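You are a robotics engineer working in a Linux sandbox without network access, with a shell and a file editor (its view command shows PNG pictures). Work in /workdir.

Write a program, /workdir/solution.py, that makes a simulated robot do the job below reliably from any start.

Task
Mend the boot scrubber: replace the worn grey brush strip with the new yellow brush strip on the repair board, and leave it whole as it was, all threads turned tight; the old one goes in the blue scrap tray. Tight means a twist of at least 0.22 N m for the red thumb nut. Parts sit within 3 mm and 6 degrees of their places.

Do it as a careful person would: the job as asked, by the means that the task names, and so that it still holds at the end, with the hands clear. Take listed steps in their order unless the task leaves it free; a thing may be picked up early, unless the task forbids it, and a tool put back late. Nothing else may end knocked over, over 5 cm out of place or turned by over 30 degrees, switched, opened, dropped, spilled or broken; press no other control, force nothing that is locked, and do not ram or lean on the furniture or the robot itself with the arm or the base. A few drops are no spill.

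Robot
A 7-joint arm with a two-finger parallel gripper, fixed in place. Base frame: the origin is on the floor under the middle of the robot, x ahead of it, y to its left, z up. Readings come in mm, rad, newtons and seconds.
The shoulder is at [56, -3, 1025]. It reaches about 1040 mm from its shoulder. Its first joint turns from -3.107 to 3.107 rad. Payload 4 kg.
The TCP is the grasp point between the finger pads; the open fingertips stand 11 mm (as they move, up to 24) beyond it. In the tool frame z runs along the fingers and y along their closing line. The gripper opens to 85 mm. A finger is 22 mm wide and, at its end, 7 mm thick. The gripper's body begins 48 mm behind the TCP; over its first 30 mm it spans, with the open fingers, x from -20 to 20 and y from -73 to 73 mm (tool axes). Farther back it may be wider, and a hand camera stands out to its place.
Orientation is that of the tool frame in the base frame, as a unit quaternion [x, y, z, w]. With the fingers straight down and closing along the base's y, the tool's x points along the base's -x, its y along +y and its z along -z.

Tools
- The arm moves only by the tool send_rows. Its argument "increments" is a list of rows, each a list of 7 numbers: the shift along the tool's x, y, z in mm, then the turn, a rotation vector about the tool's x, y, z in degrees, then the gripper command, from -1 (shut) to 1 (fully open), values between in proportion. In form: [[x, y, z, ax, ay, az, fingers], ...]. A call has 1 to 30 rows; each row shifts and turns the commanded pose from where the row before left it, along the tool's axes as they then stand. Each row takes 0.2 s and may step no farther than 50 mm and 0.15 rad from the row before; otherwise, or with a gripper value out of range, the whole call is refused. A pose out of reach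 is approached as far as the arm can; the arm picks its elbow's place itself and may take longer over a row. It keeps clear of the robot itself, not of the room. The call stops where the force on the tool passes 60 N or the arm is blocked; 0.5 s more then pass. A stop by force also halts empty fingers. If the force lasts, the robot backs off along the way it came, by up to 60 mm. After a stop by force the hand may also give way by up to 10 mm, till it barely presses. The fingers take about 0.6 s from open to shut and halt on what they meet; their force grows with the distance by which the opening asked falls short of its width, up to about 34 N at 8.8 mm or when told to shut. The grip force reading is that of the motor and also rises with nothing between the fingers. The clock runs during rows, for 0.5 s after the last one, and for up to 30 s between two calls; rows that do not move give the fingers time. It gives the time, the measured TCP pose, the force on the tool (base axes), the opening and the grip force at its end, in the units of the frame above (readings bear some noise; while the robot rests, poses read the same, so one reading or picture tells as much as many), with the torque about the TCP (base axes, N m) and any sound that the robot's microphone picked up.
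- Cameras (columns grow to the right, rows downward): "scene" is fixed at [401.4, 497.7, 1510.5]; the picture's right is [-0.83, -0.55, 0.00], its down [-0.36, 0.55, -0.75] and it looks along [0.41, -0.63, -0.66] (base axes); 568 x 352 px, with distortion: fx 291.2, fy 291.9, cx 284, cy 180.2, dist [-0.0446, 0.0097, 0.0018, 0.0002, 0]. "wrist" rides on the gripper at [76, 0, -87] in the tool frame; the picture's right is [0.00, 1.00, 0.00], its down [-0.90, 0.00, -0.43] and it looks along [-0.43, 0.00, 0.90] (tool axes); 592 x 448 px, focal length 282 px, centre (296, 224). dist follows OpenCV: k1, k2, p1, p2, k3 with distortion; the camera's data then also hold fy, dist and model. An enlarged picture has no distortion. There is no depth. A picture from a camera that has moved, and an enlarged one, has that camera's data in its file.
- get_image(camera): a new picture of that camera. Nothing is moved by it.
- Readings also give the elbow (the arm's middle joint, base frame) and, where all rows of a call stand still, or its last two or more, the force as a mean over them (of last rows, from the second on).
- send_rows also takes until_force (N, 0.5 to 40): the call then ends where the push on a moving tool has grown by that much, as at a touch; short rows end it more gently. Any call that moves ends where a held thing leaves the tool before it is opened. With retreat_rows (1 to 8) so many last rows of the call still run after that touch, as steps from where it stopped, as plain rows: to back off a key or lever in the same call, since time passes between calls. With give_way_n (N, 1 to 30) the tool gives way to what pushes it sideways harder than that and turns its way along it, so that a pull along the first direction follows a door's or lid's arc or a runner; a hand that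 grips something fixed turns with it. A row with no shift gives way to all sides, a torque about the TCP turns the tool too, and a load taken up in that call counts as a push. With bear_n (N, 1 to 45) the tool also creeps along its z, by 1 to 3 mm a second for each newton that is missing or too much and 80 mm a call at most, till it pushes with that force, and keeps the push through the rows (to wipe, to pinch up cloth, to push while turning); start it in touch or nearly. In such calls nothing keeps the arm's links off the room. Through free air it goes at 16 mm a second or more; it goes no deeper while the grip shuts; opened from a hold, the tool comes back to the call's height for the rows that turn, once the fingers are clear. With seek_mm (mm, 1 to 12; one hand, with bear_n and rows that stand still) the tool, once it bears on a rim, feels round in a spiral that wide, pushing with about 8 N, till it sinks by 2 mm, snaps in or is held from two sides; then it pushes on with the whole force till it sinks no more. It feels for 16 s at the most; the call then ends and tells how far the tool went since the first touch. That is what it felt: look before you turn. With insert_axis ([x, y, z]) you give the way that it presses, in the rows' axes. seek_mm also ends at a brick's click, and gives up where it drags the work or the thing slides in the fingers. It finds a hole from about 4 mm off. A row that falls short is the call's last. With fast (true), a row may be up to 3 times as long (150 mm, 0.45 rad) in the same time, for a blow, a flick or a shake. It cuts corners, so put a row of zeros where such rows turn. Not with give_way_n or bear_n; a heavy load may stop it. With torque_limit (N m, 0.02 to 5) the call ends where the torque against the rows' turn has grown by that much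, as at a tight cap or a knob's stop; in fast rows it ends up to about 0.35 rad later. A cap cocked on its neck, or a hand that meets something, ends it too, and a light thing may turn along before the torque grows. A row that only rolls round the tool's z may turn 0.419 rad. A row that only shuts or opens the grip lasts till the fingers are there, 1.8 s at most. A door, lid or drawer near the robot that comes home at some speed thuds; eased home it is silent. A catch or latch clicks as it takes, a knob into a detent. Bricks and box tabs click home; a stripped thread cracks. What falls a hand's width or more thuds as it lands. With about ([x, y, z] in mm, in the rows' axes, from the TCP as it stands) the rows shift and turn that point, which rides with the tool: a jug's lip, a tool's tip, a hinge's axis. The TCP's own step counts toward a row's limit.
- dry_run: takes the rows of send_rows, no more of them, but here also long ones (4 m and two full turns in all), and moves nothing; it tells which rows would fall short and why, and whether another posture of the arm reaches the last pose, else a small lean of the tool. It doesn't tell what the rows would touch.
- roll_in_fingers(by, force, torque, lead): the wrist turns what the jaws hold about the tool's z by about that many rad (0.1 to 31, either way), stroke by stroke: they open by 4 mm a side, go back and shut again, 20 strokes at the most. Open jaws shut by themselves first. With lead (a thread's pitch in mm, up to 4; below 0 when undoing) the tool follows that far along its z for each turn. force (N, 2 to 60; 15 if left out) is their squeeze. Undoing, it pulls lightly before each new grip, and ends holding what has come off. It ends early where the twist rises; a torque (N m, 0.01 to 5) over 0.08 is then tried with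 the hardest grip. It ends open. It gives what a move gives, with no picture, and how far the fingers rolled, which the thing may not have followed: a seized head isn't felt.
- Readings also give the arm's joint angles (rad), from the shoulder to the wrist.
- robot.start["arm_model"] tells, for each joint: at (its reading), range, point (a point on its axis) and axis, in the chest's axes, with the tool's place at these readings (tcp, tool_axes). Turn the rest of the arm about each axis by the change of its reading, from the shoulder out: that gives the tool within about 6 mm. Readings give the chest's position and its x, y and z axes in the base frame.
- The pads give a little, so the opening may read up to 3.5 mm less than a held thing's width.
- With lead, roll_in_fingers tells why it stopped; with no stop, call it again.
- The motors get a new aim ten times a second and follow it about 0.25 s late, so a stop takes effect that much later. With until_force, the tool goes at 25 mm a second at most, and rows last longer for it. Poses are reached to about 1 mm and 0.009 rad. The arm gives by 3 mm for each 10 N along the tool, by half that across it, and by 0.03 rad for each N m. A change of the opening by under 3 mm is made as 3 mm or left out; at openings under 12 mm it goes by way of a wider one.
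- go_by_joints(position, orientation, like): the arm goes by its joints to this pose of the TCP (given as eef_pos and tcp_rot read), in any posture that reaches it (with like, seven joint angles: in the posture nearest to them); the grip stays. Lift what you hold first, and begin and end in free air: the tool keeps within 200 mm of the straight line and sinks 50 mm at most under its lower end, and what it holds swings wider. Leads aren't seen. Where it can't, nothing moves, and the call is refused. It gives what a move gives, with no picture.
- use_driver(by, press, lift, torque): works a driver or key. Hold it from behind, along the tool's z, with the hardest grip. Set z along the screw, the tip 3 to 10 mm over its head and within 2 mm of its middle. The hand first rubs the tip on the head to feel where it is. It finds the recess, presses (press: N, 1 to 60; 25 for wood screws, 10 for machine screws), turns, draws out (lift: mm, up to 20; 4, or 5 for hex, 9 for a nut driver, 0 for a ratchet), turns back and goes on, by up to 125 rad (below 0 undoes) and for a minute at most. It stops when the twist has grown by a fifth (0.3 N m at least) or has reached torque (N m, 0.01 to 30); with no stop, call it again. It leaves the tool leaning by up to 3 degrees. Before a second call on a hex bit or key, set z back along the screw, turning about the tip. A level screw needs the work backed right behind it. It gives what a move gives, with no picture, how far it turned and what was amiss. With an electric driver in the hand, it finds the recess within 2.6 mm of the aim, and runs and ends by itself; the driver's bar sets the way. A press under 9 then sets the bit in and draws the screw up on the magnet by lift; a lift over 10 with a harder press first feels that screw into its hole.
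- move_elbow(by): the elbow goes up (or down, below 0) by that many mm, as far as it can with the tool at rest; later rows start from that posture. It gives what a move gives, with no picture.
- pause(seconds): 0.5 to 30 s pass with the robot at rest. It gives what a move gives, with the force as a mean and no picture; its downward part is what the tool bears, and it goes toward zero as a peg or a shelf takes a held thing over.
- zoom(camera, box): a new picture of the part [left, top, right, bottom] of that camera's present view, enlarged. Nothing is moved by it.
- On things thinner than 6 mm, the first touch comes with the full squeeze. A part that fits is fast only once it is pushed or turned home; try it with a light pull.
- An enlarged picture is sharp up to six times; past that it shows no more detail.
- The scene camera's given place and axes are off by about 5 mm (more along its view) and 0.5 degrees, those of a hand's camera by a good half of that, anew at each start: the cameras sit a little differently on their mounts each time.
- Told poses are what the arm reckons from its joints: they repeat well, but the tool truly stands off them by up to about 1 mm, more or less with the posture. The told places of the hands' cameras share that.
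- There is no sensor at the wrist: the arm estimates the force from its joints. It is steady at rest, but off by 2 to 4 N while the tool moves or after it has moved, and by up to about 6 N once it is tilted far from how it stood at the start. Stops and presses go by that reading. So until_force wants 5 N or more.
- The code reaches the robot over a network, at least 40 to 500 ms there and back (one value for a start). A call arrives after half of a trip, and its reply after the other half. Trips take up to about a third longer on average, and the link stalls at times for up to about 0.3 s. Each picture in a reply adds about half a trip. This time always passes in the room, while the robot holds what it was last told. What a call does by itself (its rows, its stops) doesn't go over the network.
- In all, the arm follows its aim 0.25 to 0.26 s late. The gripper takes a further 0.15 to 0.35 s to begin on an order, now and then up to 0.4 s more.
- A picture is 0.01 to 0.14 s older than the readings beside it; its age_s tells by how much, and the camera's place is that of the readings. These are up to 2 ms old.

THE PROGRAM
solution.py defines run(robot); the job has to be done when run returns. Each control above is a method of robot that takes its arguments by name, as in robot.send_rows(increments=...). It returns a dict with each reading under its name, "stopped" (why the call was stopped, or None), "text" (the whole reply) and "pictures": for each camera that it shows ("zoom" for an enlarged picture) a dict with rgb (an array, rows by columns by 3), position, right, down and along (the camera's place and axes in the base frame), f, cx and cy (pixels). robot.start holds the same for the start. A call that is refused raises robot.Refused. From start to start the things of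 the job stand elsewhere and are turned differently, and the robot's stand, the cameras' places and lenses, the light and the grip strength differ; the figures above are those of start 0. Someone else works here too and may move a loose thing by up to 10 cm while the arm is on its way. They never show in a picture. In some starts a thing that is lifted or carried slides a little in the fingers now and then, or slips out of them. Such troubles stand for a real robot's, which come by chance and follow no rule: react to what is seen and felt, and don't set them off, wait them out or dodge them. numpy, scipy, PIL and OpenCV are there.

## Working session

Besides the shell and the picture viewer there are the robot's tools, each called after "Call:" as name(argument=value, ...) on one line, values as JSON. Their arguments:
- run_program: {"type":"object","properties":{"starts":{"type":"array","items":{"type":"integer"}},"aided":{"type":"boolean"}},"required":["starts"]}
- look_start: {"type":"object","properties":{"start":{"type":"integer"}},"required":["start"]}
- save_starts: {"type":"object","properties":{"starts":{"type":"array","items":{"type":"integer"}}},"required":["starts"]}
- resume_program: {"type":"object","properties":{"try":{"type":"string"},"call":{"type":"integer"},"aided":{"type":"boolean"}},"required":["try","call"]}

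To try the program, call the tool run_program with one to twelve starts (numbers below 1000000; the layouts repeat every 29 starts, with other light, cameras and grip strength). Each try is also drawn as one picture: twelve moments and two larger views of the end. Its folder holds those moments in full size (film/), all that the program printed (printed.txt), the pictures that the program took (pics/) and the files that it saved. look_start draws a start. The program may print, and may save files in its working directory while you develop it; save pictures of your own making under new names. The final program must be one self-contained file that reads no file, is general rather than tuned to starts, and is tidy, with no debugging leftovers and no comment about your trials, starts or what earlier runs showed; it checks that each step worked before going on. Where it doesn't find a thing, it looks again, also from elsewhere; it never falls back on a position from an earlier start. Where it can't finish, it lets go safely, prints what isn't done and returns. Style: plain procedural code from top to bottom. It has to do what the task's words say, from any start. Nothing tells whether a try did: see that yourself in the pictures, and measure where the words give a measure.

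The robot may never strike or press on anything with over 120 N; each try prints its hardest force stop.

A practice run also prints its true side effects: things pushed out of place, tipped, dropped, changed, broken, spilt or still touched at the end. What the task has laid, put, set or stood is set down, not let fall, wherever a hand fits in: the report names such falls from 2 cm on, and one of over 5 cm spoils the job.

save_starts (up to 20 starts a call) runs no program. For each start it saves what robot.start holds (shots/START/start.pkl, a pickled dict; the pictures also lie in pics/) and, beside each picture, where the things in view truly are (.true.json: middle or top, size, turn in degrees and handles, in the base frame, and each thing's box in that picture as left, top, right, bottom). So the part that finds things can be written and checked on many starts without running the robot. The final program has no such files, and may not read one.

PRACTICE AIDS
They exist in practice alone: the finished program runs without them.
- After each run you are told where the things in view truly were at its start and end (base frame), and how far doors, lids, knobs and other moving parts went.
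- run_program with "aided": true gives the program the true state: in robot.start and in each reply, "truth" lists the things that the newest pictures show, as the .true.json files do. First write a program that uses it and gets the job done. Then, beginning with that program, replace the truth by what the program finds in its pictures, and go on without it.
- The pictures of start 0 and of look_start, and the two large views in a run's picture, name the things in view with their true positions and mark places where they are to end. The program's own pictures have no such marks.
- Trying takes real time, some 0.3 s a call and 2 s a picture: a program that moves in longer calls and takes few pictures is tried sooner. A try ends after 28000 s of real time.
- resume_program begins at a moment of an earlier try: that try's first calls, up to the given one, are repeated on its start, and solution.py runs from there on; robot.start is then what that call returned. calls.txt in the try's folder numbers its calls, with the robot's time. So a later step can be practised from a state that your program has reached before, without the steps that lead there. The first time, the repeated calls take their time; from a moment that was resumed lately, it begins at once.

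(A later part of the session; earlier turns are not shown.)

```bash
            lower(job, raised(tool_pose(job), job.frame.pose[2, 3] - job.reply["eef_pos"][2]), force=6.0)
    job.held = None
    set_fingers(job, 50)
    travel(job, hand_over(job.frame.pose @ pose_at((-130, 0, 280)), lean=20))


def run(robot):
    job = SimpleNamespace(robot=robot, reply=robot.start, wrist=robot.start["pictures"]["wrist"], fingers=1.0,
                          mount=np.zeros(6), frame=None, held=None, kept_strips=[])
    job.camera_in_tool = np.linalg.inv(tool_pose(job)) @ camera_pose(job.wrist)
    job.shoulder = np.array(robot.start["chest position"]) + [60, 0, 0]
    steps = [
        ("find the scrubber, the new strip and the tray", lambda: take_stock(job)),
        ("take off the thumb nuts", lambda: [handle(job, nut, put_aside) for nut in job.nuts]),
        ("take off the side brushes", lambda: [handle(job, brush, put_aside) for brush in job.brushes]),
        ("pick out the worn strip", lambda: pick_out_worn_strip(job)),
        ("lay the worn strip in the scrap tray", lambda: handle(job, job.worn, put_in_tray)),
        ("fit the new strip", lambda: handle(job, job.spare, put_in_seat)),
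        ("put back the side brushes", lambda: [handle(job, brush, put_in_seat) for brush in job.brushes[::-1]]),
        ("screw on and tighten the thumb nuts", lambda: [handle(job, nut, screw_on) for nut in job.nuts]),
        ("check the scrubber", lambda: check_whole(job)),
    ]
    try:
        while steps:
            steps[0][1]()
            steps.pop(0)
        print("The scrubber is mended.")
    except (RuntimeError, robot.Refused) as trouble:
        print(f"Stopped: {trouble}. Not done: {'; '.join(name for name, _ in steps)}.")
    let_go(job)
EOF
python3 - <<'EOF'
s=open('/workdir/core.py').read()
s=s.replace("above = 22 + part.boxes[-1][2][1].__class__(max(box[2][1] for box in part.boxes))","above = 22 + max(zs[1] for _, _, zs in part.boxes)")
s=s.replace("""        turn = Rotation.from_matrix(in_hand[:3, :3]).as_euler("YXZ", degrees=True)\n""","")
open('/workdir/core.py','w').write(s)
EOF
cat > devwrap.py <<'EOF'


# ======================= development wrapper (not part of the final program)
import pickle as _pk, time as _t, traceback as _tb, functools as _ft
_F = open('trace.txt', 'w'); _LOG = []; _D = [0]; _N = [0]; _T = {}
def _fmt(x):
    if isinstance(x, np.ndarray) and x.shape == (4, 4):
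        e = Rotation.from_matrix(x[:3, :3]).as_euler('ZYX', degrees=True)
        return '<%.1f %.1f %.1f|%.1f %.1f %.1f>' % (*x[:3, 3], *e)
    if isinstance(x, SimpleNamespace): return getattr(x, 'name', '')
    if isinstance(x, np.ndarray): return str(np.round(x, 2).tolist()) if x.size < 12 else ''
    if isinstance(x, (float, np.floating)): return '%.2f' % x
    if isinstance(x, tuple): return '(' + ','.join(map(_fmt, x)) + ')'
    if isinstance(x, (list, range)): return ''
    if callable(x): return x.__name__
    return str(x)
def _w(*a): print('  ' * _D[0] + ' '.join(map(str, a)), file=_F, flush=True)
def _traced(f, block):
    @_ft.wraps(f)
    def g(*a, **k):
        head = f.__name__ + ' ' + ' '.join(x for x in map(_fmt, a) if x)
        if block: _w('>', head); _D[0] += 1
        try: r = f(*a, **k)
        finally: _D[0] -= block
        if not block: _w(f.__name__, '->', _fmt(r))
        elif r is not None: _w('<', f.__name__, _fmt(r))
        if f.__name__ == 'calibrate': _w('mount', _fmt(a[0].mount), _fmt(a[0].frame.pose))
        if f.__name__ in ('measure', 'spot') and r is not None and _T.get('t'):
            t = min((t for t in _T['t'] if 'centre' in t and a[1].kind in t['name'].replace('brush strip', 'strip')), key=lambda t: np.linalg.norm(np.array(t['centre'][:2]) - r[:2, 3]), default=None)
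            if t: _w('   truth', t['centre'], t['yaw'], t['tilt'], t['foot_top_z'])
        return r
    return g
for _n in '''take_stock survey calibrate map_board find find_frame measure_frame measure pick_out_worn_strip handle pick_up reach_for settle lower
 regrip unscrew start_nut screw_on measure_stud park set_down put_in_tray put_in_seat slide_home sits_right sight_frame check_whole let_go spot stand_up'''.split():
    if _n in globals(): globals()[_n] = _traced(globals()[_n], 1)
for _n in 'search fit_edges choose_grasp'.split(): globals()[_n] = _traced(globals()[_n], 0)
class _Proxy:
    def __init__(s, r): s.r = r; s.start = r.start; s.Refused = r.Refused; s.last = r.start
    def __getattr__(s, name):
        def call(**k):
            _N[0] += 1
            r = getattr(s.r, name)(**k)
            if r.get('pictures') and 'truth' in r: _T['t'] = r['truth']
            if 'eef_pos' in r:
                s.last = r; p = pose_at(r['eef_pos']); p[:3, :3] = Rotation.from_quat(r['tcp_rot']).as_matrix() @ np.diag([1., -1, -1])
                inc = np.array(k.get('increments', [[0] * 7]))
                ex = [x[:70] for x in r['text'].split('\n') if not x.startswith(('time', 'eef', 'tcp', 'force', 'ft_', 'opening', 'grasp', 'joint', 'elbow', 'chest', 'mean f', 'truth'))]
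                _w('#%d t%.0f' % (_N[0], r['time']), 'n%d' % len(inc), np.round(inc[:, :6].sum(0), 1).tolist(), _fmt(p), 'F', r['force'], 'T', r['ft_torque'], 'o', r['opening'], 'j7 %.2f' % r['joint angles'][6], *ex)
            else:
                pic = dict(list(r['pictures'].values())[0]); pic['rgb'] = cv2.imencode('.png', pic['rgb'])[1]
                _LOG.append(dict(n=_N[0], pic=pic, truth=r.get('truth'), reply={q: s.last[q] for q in ('eef_pos', 'tcp_rot', 'opening', 'time')}))
                _w('#%d' % _N[0], name, k.get('box', ''))
            return r
        return call
_run = run
def run(robot):
    p = _Proxy(robot)
    try: _run(p)
    except Exception: _tb.print_exc(limit=-4)
    finally:
        _pk.dump(_LOG, open('log.pkl', 'wb')); print('calls', _N[0], 'time', p.last['time'])
EOF
cat > mk.sh <<'EOF'
#!/bin/bash
cd /workdir; cat core.py devwrap.py > solution.py; python3 -c "import ast;ast.parse(open('solution.py').read())" && python3 -m pyflakes core.py 2>/dev/null; wc -l core.py
EOF
chmod +x mk.sh; ./mk.sh
```

```text
1093 core.py
```

```bash
cd /workdir && ls && cat mk.sh && cat devwrap.py && sed -n 1,420p core.py
```

```text
__pycache__
aided.py
core.py
devwrap.py
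dump.py
lib.py
mk.sh
pics
runs
sheet.py
shots
solution.py
start0
summ.py
tmp
vis.py
#!/bin/bash
cd /workdir; cat core.py devwrap.py > solution.py; python3 -c "import ast;ast.parse(open('solution.py').read())" && python3 -m pyflakes core.py 2>/dev/null; wc -l core.py


# ======================= development wrapper (not part of the final program)
import pickle as _pk, time as _t, traceback as _tb, functools as _ft
_F = open('trace.txt', 'w'); _LOG = []; _D = [0]; _N = [0]; _T = {}
def _fmt(x):
    if isinstance(x, np.ndarray) and x.shape == (4, 4):
        e = Rotation.from_matrix(x[:3, :3]).as_euler('ZYX', degrees=True)
        return '<%.1f %.1f %.1f|%.1f %.1f %.1f>' % (*x[:3, 3], *e)
    if isinstance(x, SimpleNamespace): return getattr(x, 'name', '')
    if isinstance(x, np.ndarray): return str(np.round(x, 2).tolist()) if x.size < 12 else ''
    if isinstance(x, (float, np.floating)): return '%.2f' % x
    if isinstance(x, tuple): return '(' + ','.join(map(_fmt, x)) + ')'
    if isinstance(x, (list, range)): return ''
    if callable(x): return x.__name__
    return str(x)
def _w(*a): print('  ' * _D[0] + ' '.join(map(str, a)), file=_F, flush=True)
def _traced(f, block):
    @_ft.wraps(f)
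    def g(*a, **k):
        head = f.__name__ + ' ' + ' '.join(x for x in map(_fmt, a) if x)
        if block: _w('>', head); _D[0] += 1
        try: r = f(*a, **k)
        finally: _D[0] -= block
        if not block: _w(f.__name__, '->', _fmt(r))
        elif r is not None: _w('<', f.__name__, _fmt(r))
        if f.__name__ == 'calibrate': _w('mount', _fmt(a[0].mount), _fmt(a[0].frame.pose))
        if f.__name__ in ('measure', 'spot') and r is not None and _T.get('t'):
            t = min((t for t in _T['t'] if 'centre' in t and a[1].kind in t['name'].replace('brush strip', 'strip')), key=lambda t: np.linalg.norm(np.array(t['centre'][:2]) - r[:2, 3]), default=None)
            if t: _w('   truth', t['centre'], t['yaw'], t['tilt'], t['foot_top_z'])
        return r
    return g
for _n in '''take_stock survey calibrate map_board find find_frame measure_frame measure pick_out_worn_strip handle pick_up reach_for settle lower
 regrip unscrew start_nut screw_on measure_stud park set_down put_in_tray put_in_seat slide_home sits_right sight_frame check_whole let_go spot stand_up'''.split():
    if _n in globals(): globals()[_n] = _traced(globals()[_n], 1)
for _n in 'search fit_edges choose_grasp'.split(): globals()[_n] = _traced(globals()[_n], 0)
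class _Proxy:
    def __init__(s, r): s.r = r; s.start = r.start; s.Refused = r.Refused; s.last = r.start
    def __getattr__(s, name):
        def call(**k):
            _N[0] += 1
            r = getattr(s.r, name)(**k)
            if r.get('pictures') and 'truth' in r: _T['t'] = r['truth']
            if 'eef_pos' in r:
                s.last = r; p = pose_at(r['eef_pos']); p[:3, :3] = Rotation.from_quat(r['tcp_rot']).as_matrix() @ np.diag([1., -1, -1])
                inc = np.array(k.get('increments', [[0] * 7]))
                ex = [x[:70] for x in r['text'].split('\n') if not x.startswith(('time', 'eef', 'tcp', 'force', 'ft_', 'opening', 'grasp', 'joint', 'elbow', 'chest', 'mean f', 'truth'))]
                _w('#%d t%.0f' % (_N[0], r['time']), 'n%d' % len(inc), np.round(inc[:, :6].sum(0), 1).tolist(), _fmt(p), 'F', r['force'], 'T', r['ft_torque'], 'o', r['opening'], 'j7 %.2f' % r['joint angles'][6], *ex)
            else:
                pic = dict(list(r['pictures'].values())[0]); pic['rgb'] = cv2.imencode('.png', pic['rgb'])[1]
                _LOG.append(dict(n=_N[0], pic=pic, truth=r.get('truth'), reply={q: s.last[q] for q in ('eef_pos', 'tcp_rot', 'opening', 'time')}))
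                _w('#%d' % _N[0], name, k.get('box', ''))
            return r
        return call
_run = run
def run(robot):
    p = _Proxy(robot)
    try: _run(p)
    except Exception: _tb.print_exc(limit=-4)
    finally:
        _pk.dump(_LOG, open('log.pkl', 'wb')); print('calls', _N[0], 'time', p.last['time'])
"""Mend the boot scrubber: swap its worn brush strip for the new one.

Both thumb nuts and both side brushes come off and are set down on the board, the worn strip goes
into the scrap tray, the new one into its slot, and the side brushes and nuts go back on.

Lengths are in mm, angles in degrees, and poses are 4x4 matrices. A part's axes start in the middle
of its top face, x along its length and z up. The frame's axes start on the board under its middle,
with y running from stud to stud.
"""
from itertools import combinations, product
from types import SimpleNamespace

import cv2
import numpy as np
from scipy.optimize import least_squares
from scipy.spatial.transform import Rotation

UP = np.array([0.0, 0.0, 1.0])

# The scrubber; heights are above the board.
STUD_Y = 95.0
SLOTS_X = (-81.0, -27.0, 27.0, 81.0)
LUG_TOP, STRIP_TOP, WALL_TOP, BRUSH_TOP, STUD_TOP, NUT_TOP = 13.0, 26.0, 42.0, 98.0, 107.0, 115.3
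THREAD_PITCH = 1.0
THREAD_LENGTH = 5.2     # how far a nut runs from the thread's start down to its seat
TWIST_LIMIT = 0.33      # N m: the 0.22 asked for, with a margin for the noise of the reading

# The robot.
WRIST_BEHIND_TCP, WRIST_REACH = 310.0, 734.0
ELBOW_UP = [0, 0.6, 0, 1.2, 0, 1.3, 0]
LOOKOUTS = [(600, -80), (560, 200), (520, -340), (420, -80), (700, 0)]
LOOKOUT_HEIGHT = 1100.0
TRAVEL_HEIGHT = 158.0   # of the TCP above the board: the fingertips clear the whole scrubber
HALF_STROKE = 120.0     # the wrist turns a nut this far to either side of its middle

# How far a fit may move a pose: along, then about, its x, y and z.
LYING = np.array([20, 20, 1e-3, 1e-3, 1e-3, 20])
LOOSE = np.array([20, 20, 20, 0.3, 10, 20])
PINCHED = np.array([20, 20, 20, 0.3, 10, 0.5])
ROUND = np.array([20, 20, 40, 10, 10, 1e-3])


# ---------------------------------------------------------------- geometry

def pose_at(position, yaw=0.0):
    pose = np.eye(4)
    pose[:3, :3] = Rotation.from_euler("z", yaw, degrees=True).as_matrix()
    pose[:3, 3] = position
    return pose


def moved(pose, change):
    """The pose shifted along and then turned about its own axes."""
    step = pose_at(change[:3])
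    step[:3, :3] = Rotation.from_rotvec(np.array(change[3:], float), degrees=True).as_matrix()
    return pose @ step


def raised(pose, height):
    return pose_at(height * UP) @ pose


def apply(pose, points):
    return np.asarray(points, float) @ pose[:3, :3].T + pose[:3, 3]


def wrap(angle):
    return (angle + 180) % 360 - 180


def yaw_of(pose):
    return np.degrees(np.arctan2(pose[1, 0], pose[0, 0]))


def tilt_of(pose):
    return np.degrees(np.arccos(min(abs(pose[2, 2]), 1.0)))


def level(pose):
    return pose_at(pose[:3, 3], yaw_of(pose))


def apart(first, second, length=0.0):
    """The largest distance between two poses, over a bar of this length along their x."""
    ends = [(-length / 2, 0, 0), (length / 2, 0, 0)]
    return np.linalg.norm(apply(first, ends) - apply(second, ends), axis=1).max()


def hand_over(pose, lean=0.0, roll=0.0):
    """A tool pose that points down at this one, its camera towards +x and leaning back."""
    return moved(moved(moved(pose, (0, 0, 0, roll, 0, 0)), (0, 0, 0, 0, -lean, 0)), (0, 0, 0, 180, 0, 0))


def hand_points(opening):
    """Points on the underside of the fingers, knuckles, body and camera, in the tool's axes."""
    inner = opening / 2
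    fingers = [((-11, 11), (inner, inner + 8 + 0.32 * rise), 23 - rise) for rise in range(0, 40, 6)]
    body = [((-20, 20), (inner, inner + 34), -30), ((-20, 20), (0, inner + 34), -48), ((-46, 82), (0, 14), -68)]
    return np.array([(x, side * y, z) for xs, ys, z in fingers + body for side in (-1, 1)
                     for x in np.linspace(*xs, 2 + int(np.ptp(xs) / 7))
                     for y in np.linspace(*ys, 2 + int(np.ptp(ys) / 7))])


def room_for(points, things):
    """Each point's distance from the nearest of the things, taken as solid down to the board."""
    room = np.full(points.shape[:-1], np.inf)
    for thing in things:
        x, y, z = np.moveaxis(apply(np.linalg.inv(thing.pose), points), -1, 0)
        for xs, ys, zs in thing.boxes:
            beyond = np.stack([np.maximum(xs[0] - x, x - xs[1]), np.maximum(ys[0] - y, y - ys[1]), z - zs[1]])
            distance = np.linalg.norm(np.maximum(beyond, 0), axis=0) + np.minimum(beyond.max(axis=0), 0)
            room = np.minimum(room, distance)
    return room


# ---------------------------------------------------------------- models of the things
# boxes: the room that a thing takes up, as ranges of x, y and z.
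# stencil: patches of its top view, as (colour, weight, range of x, range of y).
# edges: runs of outline, as (shade that falls outwards, points, outward directions, one-sided).

def straight_edge(shade, start, end, outward, count, one_sided=True):
    return shade, np.linspace(start, end, count), np.tile(np.array(outward, float), (count, 1)), one_sided


def hole_edge(shade, radius, count, span=360.0):
    angles = np.radians(180 + span * ((np.arange(count) + 0.5) / count - 0.5))
    outward = np.column_stack([np.cos(angles), np.sin(angles), 0 * angles])
    return shade, radius * outward, -outward, False


def slab_edges(shade, half_x, half_y, spans):
    edges = []
    for side in (-1, 1):
        edges.append(straight_edge(shade, (side * half_x, 4 - half_y, 0), (side * half_x, half_y - 4, 0),
                                   (side, 0, 0), 10))
        edges += [straight_edge(shade, (a, side * half_y, 0), (b, side * half_y, 0), (0, side, 0), (b - a) // 5 + 2)
                  for a, b in spans]
    return edges


def mirrored(colour, weight, xs, ys):
    """A patch and its twin across the middle."""
    return [(colour, weight, xs, ys), (colour, weight, (-xs[1], -xs[0]), (-ys[1], -ys[0]))]


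def new_nut(name, seat):
    return SimpleNamespace(
        name=name, kind="nut", seat=seat, pose=None, length=0, width=34, height=17,
        boxes=[((-17, 17), (-17, 17), (-17, 0))],
        stencil=[("dark", 2, (-2.2, 2.2), (-2.2, 2.2)), ("dark", -1, (-7, 7), (-7, 7)), ("red", 2, (-11, 11), (-11, 11))]
        + mirrored("red", -0.3, (-8, 8), (23, 27)),
        edges=[hole_edge("r", 3.32, 48)], yaws=[0], rise=9, opening=46, lean=0)


def new_side_brush(name, seat):
    return SimpleNamespace(
        name=name, kind="brush", seat=seat, pose=None, length=200, width=30, height=72,
        boxes=[((-100, 100), (-15, 15), (-72, 0)), ((-92, 92), (15, 37), (-68, -17))],
        stencil=[("wood", 3, (-97, 97), (-12, 12)), ("dark", 2, (-80, 80), (18, 24)), ("dark", 0.5, (-2, 2), (-2, 2)),
                 ("wood", -0.5, (-97, 97), (-24, -18))] + mirrored("wood", -1, (104, 114), (-12, 12)),
        edges=slab_edges("r-b", 100, 15, [(-94, 94)]), yaws=range(0, 360, 4), rise=9, opening=44, lean=15)


def new_strip(name, seat, yellow):
    return SimpleNamespace(
        name=name, kind="strip", seat=seat, pose=None, length=220, width=36, height=18,
        boxes=[((-110, 110), (-18, 18), (-18, 0)), ((-76, 76), (-15, 15), (0, 21))],
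        stencil=[("yellow", 1.5 if yellow else -1.5, (-68, 68), (-9, 9)), ("wood", -1, (-68, 68), (-9, 9))]
        + mirrored("wood", 1.5, (84, 107), (-15, 15)) + mirrored("wood", -0.7, (114, 122), (-15, 15))
        + mirrored("wood", -0.7, (-105, 105), (22, 28)),
        edges=slab_edges("r-b", 110, 18, [(-107, -82), (82, 107)]), yaws=range(0, 180, 4), rise=12, opening=42, lean=15)


def new_tray():
    return SimpleNamespace(
        name="scrap tray", kind="tray", seat=None, pose=None, length=270, width=85, height=30,
        boxes=[((-135, 135), (-42.5, 42.5), (-30, 0))],
        stencil=mirrored("blue", 1, (-132, 132), (28, 40)) + mirrored("blue", 1, (120, 132), (-40, 40))
        + mirrored("blue", -1, (-132, 132), (46, 56)) + mirrored("blue", -1, (139, 149), (-40, 40)),
        edges=slab_edges("b-r", 135, 42.5, [(-120, 120)]), yaws=range(0, 180, 3))


def new_frame(pose):
    walls = [straight_edge("g-r", (-104, side * y, WALL_TOP), (104, side * y, WALL_TOP), (0, side * out, 0), 30, out > 0)
             for side in (-1, 1) for y, out in ((115, 1), (111, -1))]
    stencil = [patch for x in SLOTS_X for patch in
               mirrored("wood", 1, (x - 15, x + 15), (84, 107)) + mirrored("wood", -0.5, (x + 21, x + 33), (84, 107))
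               + [("wood", -0.5, (x - 9, x + 9), (-68, 68))]] + mirrored("wood", -2, (-100, 100), (114, 124))
    return SimpleNamespace(
        name="scrubber frame", kind="frame", pose=pose, edges=walls, stencil=stencil,
        boxes=[((-108, 108), (-115, 115), (0, WALL_TOP))]
        + [((-4, 4), (y - 4, y + 4), (0, STUD_TOP)) for y in (-STUD_Y, STUD_Y)])


# ---------------------------------------------------------------- pictures

def ramp(values, low, high):
    return np.clip((values - low) / (high - low), 0, 1)


def camera_pose(picture):
    pose = pose_at(picture["position"])
    pose[:3, :3] = Rotation.from_matrix(np.column_stack([picture[k] for k in ("right", "down", "along")])).as_matrix()
    return pose


def white_of(rgb):
    """The colour of the bright, nearly grey part of a picture."""
    pixels = rgb.reshape(-1, 3).astype(float)
    total = pixels.sum(axis=1)
    bright = pixels[total >= np.median(total)]
    tint = np.ptp(bright, axis=1) / np.maximum(bright.sum(axis=1), 1)
    return np.maximum(np.median(bright[tint <= np.percentile(tint, 70)], axis=0), 1)


def make_view(job, picture):
    """A picture as colour layers (0 to 1) for searching and shades in linear light for edges."""
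    r, g, b = cv2.split((picture["rgb"] / job.white).astype(np.float32))
    total = r + g + b + 0.15
    warmth, redness = (r - b) / total, (r - g) / total
    layers = {
        "wood": ramp(warmth, 0.07, 0.12) * ramp(warmth, 0.32, 0.26) * ramp(redness, 0.2, 0.15) * ramp(total, 1.1, 1.6),
        "red": ramp(redness, 0.09, 0.14),
        "blue": ramp(warmth, -0.1, -0.2),
        "yellow": ramp((g - b) / total, 0.11, 0.16),
        "dark": ramp(total, 1.2, 0.85),
        "board": ramp(np.abs(warmth) + np.abs(redness), 0.09, 0.05) * ramp(total, 1.6, 2.0),
    }
    r, g, b = r ** 2.2, g ** 2.2, b ** 2.2
    layers.update({"r": r, "r-b": (r - b) / 2, "b-r": b - r, "g-r": 2 * (g - r)})

    centre = np.array([picture["cx"], picture["cy"]]) - 0.5
    across, down = np.meshgrid((np.arange(r.shape[1]) - centre[0]) / picture["f"],
                               (np.arange(r.shape[0]) - centre[1]) / picture["f"])
    beside = np.abs(across) - 0.0037 * job.reply["opening"] - 0.018
    hand = (beside > 0) & (down > 0.1 + 0.55 * np.maximum(beside - 0.16, 0)) | (down > 0.66)
    layers["seen"] = (~hand).astype(np.float32)
    told = camera_pose(picture)
    return SimpleNamespace(told=told, camera=moved(told, job.mount), f=picture["f"], centre=centre, layers=layers)


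def look(job, target=None, radius=0.0):
    """The hand camera's whole view, or an enlargement round a point."""
    height, width = job.wrist["rgb"].shape[:2]
    box = [0, 0, width, height]
    if target is not None:
        x, y, depth = apply(np.linalg.inv(moved(tool_pose(job) @ job.camera_in_tool, job.mount)), target)
        scale = job.wrist["f"] / max(depth, 50)
        half = np.array([width / height, 1]) * np.clip(radius * scale, 38, height / 2)
        middle = np.clip([job.wrist["cx"] + x * scale, job.wrist["cy"] + y * scale], half, [width, height] - half)
        box = [int(round(v)) for v in (*(middle - half), *(middle + half))]
    return make_view(job, job.robot.zoom(camera="wrist", box=box)["pictures"]["zoom"])


def project(view, points):
    local = (points - view.camera[:3, 3]) @ view.camera[:3, :3]
    return local[..., :2] / np.maximum(local[..., 2:], 1.0) * view.f + view.centre


def ray_through(view, pixel):
    """The line of sight through a pixel, scaled to fall by 1 mm."""
    ray = view.camera[:3, :3] @ np.append((pixel - view.centre) / view.f, 1.0)
    return ray / abs(ray[2])


def sample(view, layer, pixels):
    return cv2.remap(view.layers[layer], pixels.astype(np.float32), None, cv2.INTER_LINEAR)


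def hide(view, things):
    """Marks what lies behind these things as unseen."""
    for thing in things:
        for box in thing.boxes:
            corners = apply(thing.pose, list(product(*[(low - 2, high + 2) for low, high in box])))
            hull = cv2.convexHull(np.clip(project(view, corners), -9999, 9999).astype(np.int32))
            cv2.fillConvexPoly(view.layers["seen"], hull, 0.0)
    return view


def plan_grid(centre, radius, cell):
    steps = np.arange(-round(radius / cell), round(radius / cell) + 1) * cell
    x, y = np.meshgrid(steps, steps, indexing="ij")
    return np.dstack([x, y, 0 * x]) + centre


def search(view, stencil, centre, radius, yaws, cell, taken=()):
    """The level pose near the centre at which the stencil matches best, and its score (up to 1)."""
    size = max(np.hypot(np.abs(xs).max(), np.abs(ys).max()) for _, _, xs, ys in stencil)
    size, radius = cell * np.ceil(size / cell), cell * np.ceil(radius / cell)
    pixels = project(view, plan_grid(centre, radius + size, cell))
    plans = {colour: (2 * sample(view, colour, pixels) - 1) * sample(view, "seen", pixels)
             for colour in {patch[0] for patch in stencil}}
    spots = plan_grid(centre, radius, cell)
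    barred = sum(2.0 * (np.linalg.norm(spots[..., :2] - place[:2], axis=-1) < 25) for place in taken)
    best = (pose_at(centre), -1.0)
    for yaw in yaws:
        x, y, _ = np.moveaxis(plan_grid(0, size, cell) @ pose_at(0, yaw)[:3, :3], -1, 0)
        kernels = {colour: np.zeros(x.shape, np.float32) for colour in plans}
        for colour, weight, xs, ys in stencil:
            patch = (x >= xs[0]) & (x <= xs[1]) & (y >= ys[0]) & (y <= ys[1])
            kernels[colour] += weight * patch / patch.sum()
        scores = sum(cv2.matchTemplate(plans[colour], kernels[colour], cv2.TM_CCORR) for colour in plans)
        scores = scores / sum(abs(patch[1]) for patch in stencil) - barred
        top = np.unravel_index(np.argmax(scores), scores.shape)
        if scores[top] > best[1]:
            best = (pose_at(spots[top], yaw), float(scores[top]))
    return best


def trace_edges(view, edges, pose, reach):
    """Looks across each visible point of an outline for the steepest fall of its shade.

    A row holds the model's point (3), the pixel found (2), the mm that a pixel's step means
    across the edge (2) and whether the fall was sharp.
    """
    rows = []
    for shade, points, outward, one_sided in edges:
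        world, ways = apply(pose, points), outward @ pose[:3, :3].T
        pixels = project(view, world)
        along = project(view, world + np.cross(pose[:3, 2], ways)) - pixels
        normal = along[:, ::-1] * [1, -1] / np.maximum(np.linalg.norm(along, axis=1, keepdims=True), 1e-6)
        scale = np.sum((project(view, world + ways) - pixels) * normal, axis=1)
        normal, scale = normal * np.sign(scale)[:, None], np.maximum(np.abs(scale), 1e-3)
        span = np.ceil(min(reach * np.median(scale), 60)) + 4
        offsets = np.arange(-span, span + 0.1, 0.5)
        across = pixels[:, None] + offsets[:, None] * normal[:, None]
        profile = np.mean([sample(view, shade, across + shift * along[:, None]) for shift in (-0.4, 0, 0.4)], axis=0)
        profile = cv2.GaussianBlur(profile, (9, 1), 1.6)
        fall = profile[:, :-6] - profile[:, 6:]
        peak = np.argmax(fall[:, 1:-1], axis=1) + 1
        before, at, after = (fall[np.arange(len(peak)), peak + k] for k in (-1, 0, 1))
        place = offsets[peak + 3] + 0.25 * (before - after) / np.minimum(before - 2 * at + after, -1e-6)
        visible = sample(view, "seen", across[:, 6:-6]).min(axis=1) > 0.9
        if one_sided:
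            visible &= np.sum((view.camera[:3, 3] - world) * ways, axis=1) < 1.0
        sharp = (at > 0.04) & (at >= before) & (at >= after)
        rows.append(np.column_stack([points, pixels + place[:, None] * normal, normal / scale[:, None], sharp])[visible])
    return np.vstack(rows)


def fit_edges(view, edges, guess, reach, freedom):
    """The pose near the guess that lays the outline on the picture, and the share that agrees."""
    change = np.zeros(6)
    for width in (reach, reach / 2, min(reach / 2, 0.8)):
        traced = trace_edges(view, edges, moved(guess, change * freedom), width)
        found = traced[traced[:, 7] > 0]

        def misses(trial):
            pixels = project(view, apply(moved(guess, trial * freedom), found[:, :3]))
            return np.sum((pixels - found[:, 3:5]) * found[:, 5:7], axis=1)

        change = least_squares(lambda trial: np.append(misses(trial), 0.2 * trial), change,
                               loss="soft_l1" if width == reach else "cauchy", f_scale=width / 4).x
    agree = np.abs(misses(change)) < min(reach / 5, 0.7)
    return moved(guess, change * freedom), agree.sum() / max(len(traced), 20)


# ---------------------------------------------------------------- moving the arm

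def tool_pose(job):
    pose = pose_at(job.reply["eef_pos"])
    pose[:3, :3] = Rotation.from_quat(job.reply["tcp_rot"]).as_matrix()
    return pose


def heading(job, tool):
    """How far the wrist is rolled from its middle at this tool pose."""
    away = tool[:2, 3] - job.shoulder[:2]
    return wrap(yaw_of(tool) - np.degrees(np.arctan2(away[1], away[0])))


def within_reach(job, tool):
    """The tool pose, leant back just enough for the wrist to get there."""
    tool = tool.copy()
    sideways = np.cross(tool[:3, 3] - job.shoulder, UP)
    lean = Rotation.from_rotvec(0.25 * sideways / np.linalg.norm(sideways), degrees=True).as_matrix()
    for _ in range(120):
        if np.linalg.norm(apply(tool, -WRIST_BEHIND_TCP * UP) - job.shoulder) <= WRIST_REACH:
            break
        tool[:3, :3] = lean @ tool[:3, :3]
    return tool


def send(job, steps, **options):
    """Sends rows and tells whether they were stopped. Raises LookupError if the load is lost."""
    rows = [[*map(float, step), job.fingers] for step in steps]
    for first in range(0, len(rows), 30):
        job.reply = job.robot.send_rows(increments=rows[first:first + 30], **options)
        if job.held:
            job.held.pose = tool_pose(job) @ job.in_hand
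            if job.reply["opening"] < job.held.width - 6:
                part, job.held = job.held, None
                raise LookupError(f"the {part.name} slipped out of the fingers")
        if job.reply["stopped"]:
            return True
    return False


def go(job, goal, step=35.0, **options):
    """Moves the tool straight to the goal, rolling the way that the wrist allows."""
    start, goal = tool_pose(job), within_reach(job, goal)
    turn = start[:3, :3].T @ goal[:3, :3]
    twist = np.degrees(np.arctan2(turn[1, 0] - turn[0, 1], turn[0, 0] + turn[1, 1]))
    swing = Rotation.from_matrix(turn @ pose_at(0, -twist)[:3, :3]).as_rotvec(degrees=True)
    twist += 360 * round((heading(job, start) - heading(job, goal) - twist) / 360)
    shift = start[:3, :3].T @ (goal[:3, 3] - start[:3, 3])
    count = 1 + int(max(np.linalg.norm(shift) / step, np.hypot(np.linalg.norm(swing), twist) / 7.5))
    path = [moved(np.eye(4), [*shift * t, *swing * t]) @ pose_at(0, twist * t) for t in np.linspace(0, 1, count + 1)]
    hops = [np.linalg.inv(a) @ b for a, b in zip(path, path[1:])]
    steps = [[*hop[:3, 3], *Rotation.from_matrix(hop[:3, :3]).as_rotvec(degrees=True)] for hop in hops]
    return send(job, steps + [np.zeros(6)], **options)


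def settle(job, goal, tolerance=0.35, length=100.0):
    """Corrects the little by which the joints miss a goal that the tool is already near."""
    for _ in range(5):
        miss = np.linalg.inv(within_reach(job, goal)) @ tool_pose(job)
        turn = np.linalg.norm(Rotation.from_matrix(miss[:3, :3]).as_rotvec())
        if np.hypot(*miss[:2, 3]) < tolerance and abs(miss[2, 3]) < 0.8 and turn * length < 1.5 * tolerance:
            return
```

```bash
cd /workdir && sed -n 420,800p core.py
```

```text
            return
        go(job, goal)


def lower(job, goal, force=8.0):
    """Feels its way down to the goal and returns how far above it the tool has stopped."""
    for _ in range(5):
        before = job.reply["eef_pos"][2]
        if not go(job, goal, step=5.0, until_force=force) or before - job.reply["eef_pos"][2] < 1:
            break
    return job.reply["eef_pos"][2] - goal[2, 3]


def travel_height(job):
    """The TCP's height at which the hand and its load pass over everything on the board."""
    hang = 0 if job.held is None else job.held.rise + job.held.height + STUD_TOP + 17
    return job.frame.pose[2, 3] + max(TRAVEL_HEIGHT, hang)


def rise(job):
    tool = tool_pose(job)
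    if tool[2, 3] < travel_height(job) - 3:
        go(job, raised(tool, travel_height(job) - tool[2, 3]), step=12.0 if job.held else 25.0)


def travel(job, goal):
    """Goes up and over to the goal, or to the travel height above it."""
    rise(job)
    if go(job, raised(goal, max(travel_height(job) - goal[2, 3], 0)), step=30.0):
        raise RuntimeError(f"the arm was stopped on its way: {job.reply['stopped']}")


def set_fingers(job, opening):
    job.fingers = float(np.clip(opening / 42.5 - 1, -1, 1))
    send(job, [np.zeros(6)])


def roll(job, angle, lead=0.0, step=23.0, **options):
    """Rolls the tool, clockwise from above, following a thread of this lead."""
    count = 1 + int(abs(angle) / step)
    return send(job, [[0, 0, lead * angle / 360 / count, 0, 0, angle / count]] * count, **options)


# ---------------------------------------------------------------- finding things

def others(job, part):
    return [job.frame] + [other for other in job.parts if other is not part and other.pose is not None]


def seat_of(job, part):
    return job.frame.pose @ part.seat


def on_seat(job, part):
    """Whether the part is at, or straight above, its place in the scrubber."""
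    return part.seat is not None and np.linalg.norm((part.pose - seat_of(job, part))[:2, 3]) < 5


def turned_like(part, pose, reference):
    """Of the two ways round that a strip or the tray can be read, the one nearer the reference."""
    flip = part.kind != "brush" and abs(wrap(yaw_of(pose) - yaw_of(reference))) > 90
    return pose @ pose_at(0, 180) if flip else pose


def measure(job, part, guess, freedom=LOOSE):
    """The part's exact pose if it is within a few mm of the guess, else None."""
    if part.kind == "nut":
        view = look(job, guess[:3, 3], 20)
        pose, score = search(view, part.stencil, guess[:3, 3], 12, [0], 0.5)
        pose, share = fit_edges(view, part.edges, pose, 1.5, ROUND)
        return pose if score > 0.25 and share > 0.8 else None
    view = hide(look(job), [job.held] if job.held not in (None, part) else [])
    pose, share = fit_edges(view, part.edges, guess, 5.0, LYING if part.kind == "tray" else freedom)
    return pose if share > 0.7 else None


def spot(job, part, view, centre, radius):
    """Searches a view for the part, on the board or at its seat's height; None if it isn't there."""
    taken = [other.pose[:3, 3] for other in others(job, part) if other.kind == part.kind]
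    heights = [part.height] + ([] if part.seat is None else [part.seat[2, 3]])
    cell = 1.0 if part.kind == "nut" else 2.0
    matches = [search(view, part.stencil, np.append(centre[:2], job.frame.pose[2, 3] + height), radius, part.yaws,
                      cell, taken) for height in heights]
    pose, score = max(matches, key=lambda match: match[1])
    if score < 0.35:
        return None
    if part.kind == "nut":
        return measure(job, part, pose)
    pose, share = fit_edges(view, part.edges, pose, 5.0, LYING)
    return pose if share > 0.55 else None


def viewpoints(job, near):
    """Tool poses that look down on a place, first from close by and then from farther round."""
    for back, aside, height in ((50, 0, 200), (70, 0, 270), (70, 110, 270), (70, -110, 270), (170, 0, 270)):
        place = pose_at(np.append(near[:2], job.frame.pose[2, 3] + height), yaw_of(job.frame.pose))
        yield hand_over(place @ pose_at((-back, aside, 0)), lean=20)


def find(job, part):
    """Looks for the part round the place where it was last seen, then all over the board."""
    places = [apply(job.frame.pose, (-25, y, 0)) for y in (210, -210)]
    tries = [(tool, place) for tools in zip(*[viewpoints(job, place) for place in places])
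             for tool, place in zip(tools, places)]
    if part.pose is not None:
        tries = [(tool, part.pose[:3, 3]) for tool in viewpoints(job, part.pose[:3, 3])] + tries[2:6]
    for tool, place in tries:
        travel(job, tool)
        pose = spot(job, part, hide(look(job), [job.held] if job.held else []), place, 200)
        if pose is not None:
            part.pose = turned_like(part, pose, job.frame.pose)
            return
    raise RuntimeError(f"the {part.name} can't be found")


def shift_frame(job, pose):
    """Takes a new pose of the frame, which carries along whatever sits in it."""
    for part in job.parts:
        if part.pose is not None and part is not job.held and on_seat(job, part):
            part.pose = pose @ np.linalg.inv(job.frame.pose) @ part.pose
    job.frame.pose = pose


def measure_frame(job):
    """Fits the open frame's walls and strips in a new picture; tells whether they were there."""
    covers = [part for part in job.parts if part is job.held or part.kind == "brush"]
    edges = job.frame.edges + [(shade, apply(strip.seat, points), outward @ strip.seat[:3, :3].T, one_sided)
                               for strip in job.kept_strips for shade, points, outward, one_sided in strip.edges]
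    pose, share = fit_edges(hide(look(job), covers), edges, job.frame.pose, 3.0, LYING)
    if share > 0.6:
        shift_frame(job, pose)
    return share > 0.6


def find_frame(job):
    """Finds the frame again, by a side brush that sits on it or else by its strips."""
    mounted = [part for part in job.brushes if part is not job.held and on_seat(job, part)]
    if mounted:
        brush = mounted[0]
        riders = [(part, np.linalg.inv(job.frame.pose) @ part.pose) for part in job.parts
                  if part is not job.held and part.pose is not None and on_seat(job, part)]
        find(job, brush)
        job.frame.pose = pose_at(np.append(apply(brush.pose, np.linalg.inv(brush.seat)[:3, 3])[:2], job.frame.pose[2, 3]),
                                 yaw_of(brush.pose) - yaw_of(brush.seat))
        for part, place in riders:
            part.pose = job.frame.pose @ place
        return
    for tool in viewpoints(job, job.frame.pose[:3, 3]):
        travel(job, tool)
        view = hide(look(job), [job.held] if job.held else [])
        pose, score = search(view, job.frame.stencil, apply(job.frame.pose, STRIP_TOP * UP), 140,
                             yaw_of(job.frame.pose) + np.arange(-45, 46, 1.5), 2.0)
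        if score > 0.3:
            shift_frame(job, raised(pose, -STRIP_TOP))
            if measure_frame(job):
                return
    raise RuntimeError("the scrubber's frame can't be found")


def nut_pair(view):
    """The tops of two round red things of a nut's size that stand a stud spacing apart."""
    _, _, stats, centres = cv2.connectedComponentsWithStats((view.layers["red"] > 0.9).astype(np.uint8))
    blobs = [(ray_through(view, centre), 2 * np.sqrt(area / np.pi)) for (_, _, w, h, area), centre in zip(stats, centres)
             if area > 60 and area > 0.6 * w * h and max(w, h) < 1.5 * min(w, h)]
    best, least = None, 0.25
    for (first, first_size), (second, second_size) in combinations(blobs, 2):
        drop = 2 * STUD_Y / np.linalg.norm(first - second)
        sizes = [size / view.f * drop * (ray @ view.camera[:3, 2]) for ray, size in ((first, first_size), (second, second_size))]
        misfit = np.abs(np.array(sizes) / 35 - 1).max()
        if misfit < least:
            best, least = [view.camera[:3, 3] + drop * ray for ray in (first, second)], misfit
    return best


def frame_from_nuts(job, tops):
    """The frame's pose, with its x pointing away from the robot."""
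    middle, span = np.mean(tops, axis=0), tops[1] - tops[0]
    pose = pose_at(middle - NUT_TOP * UP, np.degrees(np.arctan2(span[1], span[0])) - 90)
    return pose if abs(heading(job, pose)) <= 90 else pose @ pose_at(0, 180)


def survey(job):
    """Finds the scrubber by its thumb nuts."""
    set_fingers(job, 85)
    for x, y in LOOKOUTS:
        tool = hand_over(pose_at((x, y, LOOKOUT_HEIGHT)), lean=20)
        job.reply = job.robot.go_by_joints(position=tool[:3, 3].tolist(), like=ELBOW_UP,
                                           orientation=Rotation.from_matrix(tool[:3, :3]).as_quat().tolist())
        job.white = white_of(job.robot.get_image(camera="wrist")["pictures"]["wrist"]["rgb"])
        tops = nut_pair(look(job))
        if tops is not None:
            break
    else:
        raise RuntimeError("the scrubber can't be found")
    job.frame = new_frame(frame_from_nuts(job, tops))
    for side, name in ((-1, "right"), (1, "left")):
        job.nuts.append(new_nut(f"{name} thumb nut", pose_at((0, side * STUD_Y, NUT_TOP))))
        job.brushes.append(new_side_brush(f"{name} side brush", pose_at((0, side * STUD_Y, BRUSH_TOP), 90 + 90 * side)))
    job.parts += job.nuts + job.brushes
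    for part in job.parts:
        part.pose = seat_of(job, part)


def calibrate(job):
    """Finds how the hand camera truly sits, from views of both nuts' holes from several sides."""
    sightings = []
    for index, nut in enumerate(job.nuts):
        for back, height, turn, lean in ((0, 70, 0, 22), (0, 35, 80, 0), (0, 35, -80, 0), (25, 40, 0, 0)):
            tool = hand_over(pose_at(nut.pose[:3, 3] + height * UP, turn - heading(job, pose_at(nut.pose[:3, 3])))
                             @ pose_at((-back, 0, 0)), lean)
            travel(job, tool)
            pose = measure(job, nut, level(nut.pose))
            if pose is None:
                return False
            camera = tool_pose(job) @ job.camera_in_tool
            sightings.append((index, camera, apply(np.linalg.inv(moved(camera, job.mount)), pose[:3, 3])))
            nut.pose = level(pose)

    def misses(unknown):
        tops = np.column_stack([unknown[6:10].reshape(2, 2), [unknown[10]] * 2])
        rows = [unknown[:6] / [3, 3, 3, 0.3, 0.3, 0.3], [(np.linalg.norm(tops[0] - tops[1]) - 2 * STUD_Y) / 0.3]]
        for index, camera, seen in sightings:
            miss = apply(np.linalg.inv(moved(camera, unknown[:6])), tops[index]) - seen
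            depth = miss @ seen / np.linalg.norm(seen)
            rows += [(miss - depth * seen / np.linalg.norm(seen)) / 0.15, [depth / 0.6]]
        return np.concatenate(rows)

    first, second = (nut.pose[:3, 3] for nut in job.nuts)
    fit = least_squares(misses, np.concatenate([job.mount, first[:2], second[:2], first[2:]]))
    if np.abs(fit.fun).max() > 6:
        return False
    job.mount = fit.x[:6]
    job.frame.pose = frame_from_nuts(job, np.column_stack([fit.x[6:10].reshape(2, 2), [fit.x[10]] * 2]))
    for part in job.parts:
        part.pose = seat_of(job, part)
    return True


def map_board(job):
    """Notes how much bare board there is round each spot, seen from both sides of the scrubber."""
    job.spots = plan_grid(job.frame.pose[:3, 3], 460, 4.0)
    bare = np.zeros(job.spots.shape[:2], bool)
    for y in (-220, 0, 220):
        travel(job, hand_over(job.frame.pose @ pose_at((-110, y, 270)), lean=20))
        view = look(job)
        pixels = project(view, job.spots)
        bare |= (sample(view, "board", pixels) > 0.5) & (sample(view, "seen", pixels) > 0.5)
    under_frame = room_for(job.spots, [job.frame]) < 12
    _, regions = cv2.connectedComponents(cv2.erode((bare | under_frame).astype(np.uint8), np.ones((3, 3))))
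    board = regions == regions[len(regions) // 2, len(regions) // 2]
    job.bare_room = 4.0 * cv2.distanceTransform(board.astype(np.uint8), cv2.DIST_L2, 5)


def take_stock(job):
    """Finds the scrubber, the free room beside it, the scrap tray and the new strip."""
    for _ in range(3):
        job.parts, job.nuts, job.brushes = [], [], []
        survey(job)
        if calibrate(job):
            break
        rise(job)
    else:
        raise RuntimeError("the thumb nuts can't be seen well enough")
    map_board(job)
    job.tray, job.spare = new_tray(), new_strip("new strip", None, yellow=True)
    job.parts += [job.tray, job.spare]
    find(job, job.tray)
    find(job, job.spare)


def pick_out_worn_strip(job):
    """Tells the grey strip from the yellow ones in the open frame."""
    for tool in viewpoints(job, job.frame.pose[:3, 3]):
        travel(job, tool)
        if not measure_frame(job):
            find_frame(job)
            continue
        view = look(job)
        tufts = [apply(job.frame.pose, plan_grid((x, 0, STRIP_TOP + 14), 6, 1.0) * [1, 8, 1]) for x in SLOTS_X]
        yellow = np.array([sample(view, "yellow", project(view, points)).mean() for points in tufts])
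        if np.sort(yellow)[0] < 0.5 * np.sort(yellow)[1]:
            break
    else:
        raise RuntimeError("the worn strip can't be told from the others")
    strips = [new_strip("worn strip" if share == yellow.min() else "strip", pose_at((x, 0, STRIP_TOP), 90),
                        yellow=share > yellow.min()) for x, share in zip(SLOTS_X, yellow)]
    for strip in strips:
        strip.pose = seat_of(job, strip)
    job.parts += strips
    job.worn = strips[np.argmin(yellow)]
    job.kept_strips = [strip for strip in strips if strip is not job.worn]
    job.spare.seat = job.worn.seat


# ---------------------------------------------------------------- picking up and setting down

def hand_room(job, part, tool, opening):
    return room_for(apply(tool, hand_points(opening)), others(job, part)).min()


def choose_grasp(job, part):
    """The hand's pose in the part's axes: the plainest one that keeps clear of the neighbours."""
    if part.kind == "nut":
        ways = [(turn, lean, 0, 0) for turn in range(0, 360, 15) for lean in (0, -20, 20)]
    else:
        ways = [(turn, part.lean, tip, -np.sign(tip) * 1.5) for turn in (0, 180) for tip in (0, -6, 6, -12, 12)]
    best, top_score = None, -np.inf
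    for turn, lean, tip, aside in ways:
        grasp = hand_over(pose_at(part.rise * UP, turn) @ pose_at((0, aside, 0)), lean, tip)
        tool = level(part.pose) @ grasp
        twist = abs(heading(job, tool))
        score = (min(hand_room(job, part, tool, part.opening), 8 if part.kind == "nut" else 2)
                 - 0.004 * twist - 20 * (twist > 150) - 0.15 * abs(tip) - 0.35 * abs(lean - part.lean))
        if score > top_score:
            best, top_score = grasp, score
    return best


def reach_for(job, part):
    """Brings the open fingers round the part, looking again at each stage of the way down."""
    rise(job)
    set_fingers(job, part.opening)
    for attempt in range(8):
        if attempt > 0:
            was_seated = on_seat(job, part)
            find(job, part)
            if was_seated and abs(part.pose[2, 3] - seat_of(job, part)[2, 3]) < 4 and not on_seat(job, part):
                find_frame(job)
        travel(job, level(part.pose) @ choose_grasp(job, part))
        pose = measure(job, part, level(part.pose))
        if pose is None:
            continue
        part.pose = pose
        grasp = choose_grasp(job, part)
        travel(job, level(part.pose) @ grasp)
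        above = 22 + max(zs[1] for _, _, zs in part.boxes)
        for height in (above, 0):
            if lower(job, raised(level(part.pose) @ grasp, height)) > 3:
                break
            pose = measure(job, part, level(part.pose))
            if pose is None or apart(pose, part.pose, part.length) > 4:
                break
            part.pose = pose
            if height:
                settle(job, raised(level(pose) @ grasp, height), 0.5)
        else:
            return
    raise RuntimeError(f"the fingers can't get round the {part.name}")


def grip(job, part):
    set_fingers(job, 0)
    if abs(job.reply["opening"] - part.width + 0.5) > 3.5:
        raise LookupError(f"the fingers missed the {part.name}")


def take_hold(job, part):
    """Notes that the gripped part now rides with the hand, square to the finger pads."""
    in_hand = np.linalg.inv(tool_pose(job)) @ part.pose
    if part.kind != "nut":
        pitch = np.degrees(np.arctan2(-in_hand[0, 2], -in_hand[2, 2]))
        in_hand = moved(moved(pose_at(in_hand[:3, 3] * [1, 0, 1]), (0, 0, 0, 0, pitch, 0)), (0, 0, 0, 180, 0, 0)) \
            @ pose_at(0, 0 if in_hand[0, 0] > 0 else 180)
    job.held, job.in_hand = part, in_hand


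def measure_hold(job):
    """Looks at how the held part sits in the fingers; tells whether it could be made out."""
    part = job.held
    pose = measure(job, part, tool_pose(job) @ job.in_hand, PINCHED)
    if pose is not None:
        part.pose, job.in_hand = pose, np.linalg.inv(tool_pose(job)) @ pose
    return pose is not None


def release(job):
    part, job.held = job.held, None
    set_fingers(job, part.opening)
    rise(job)
```

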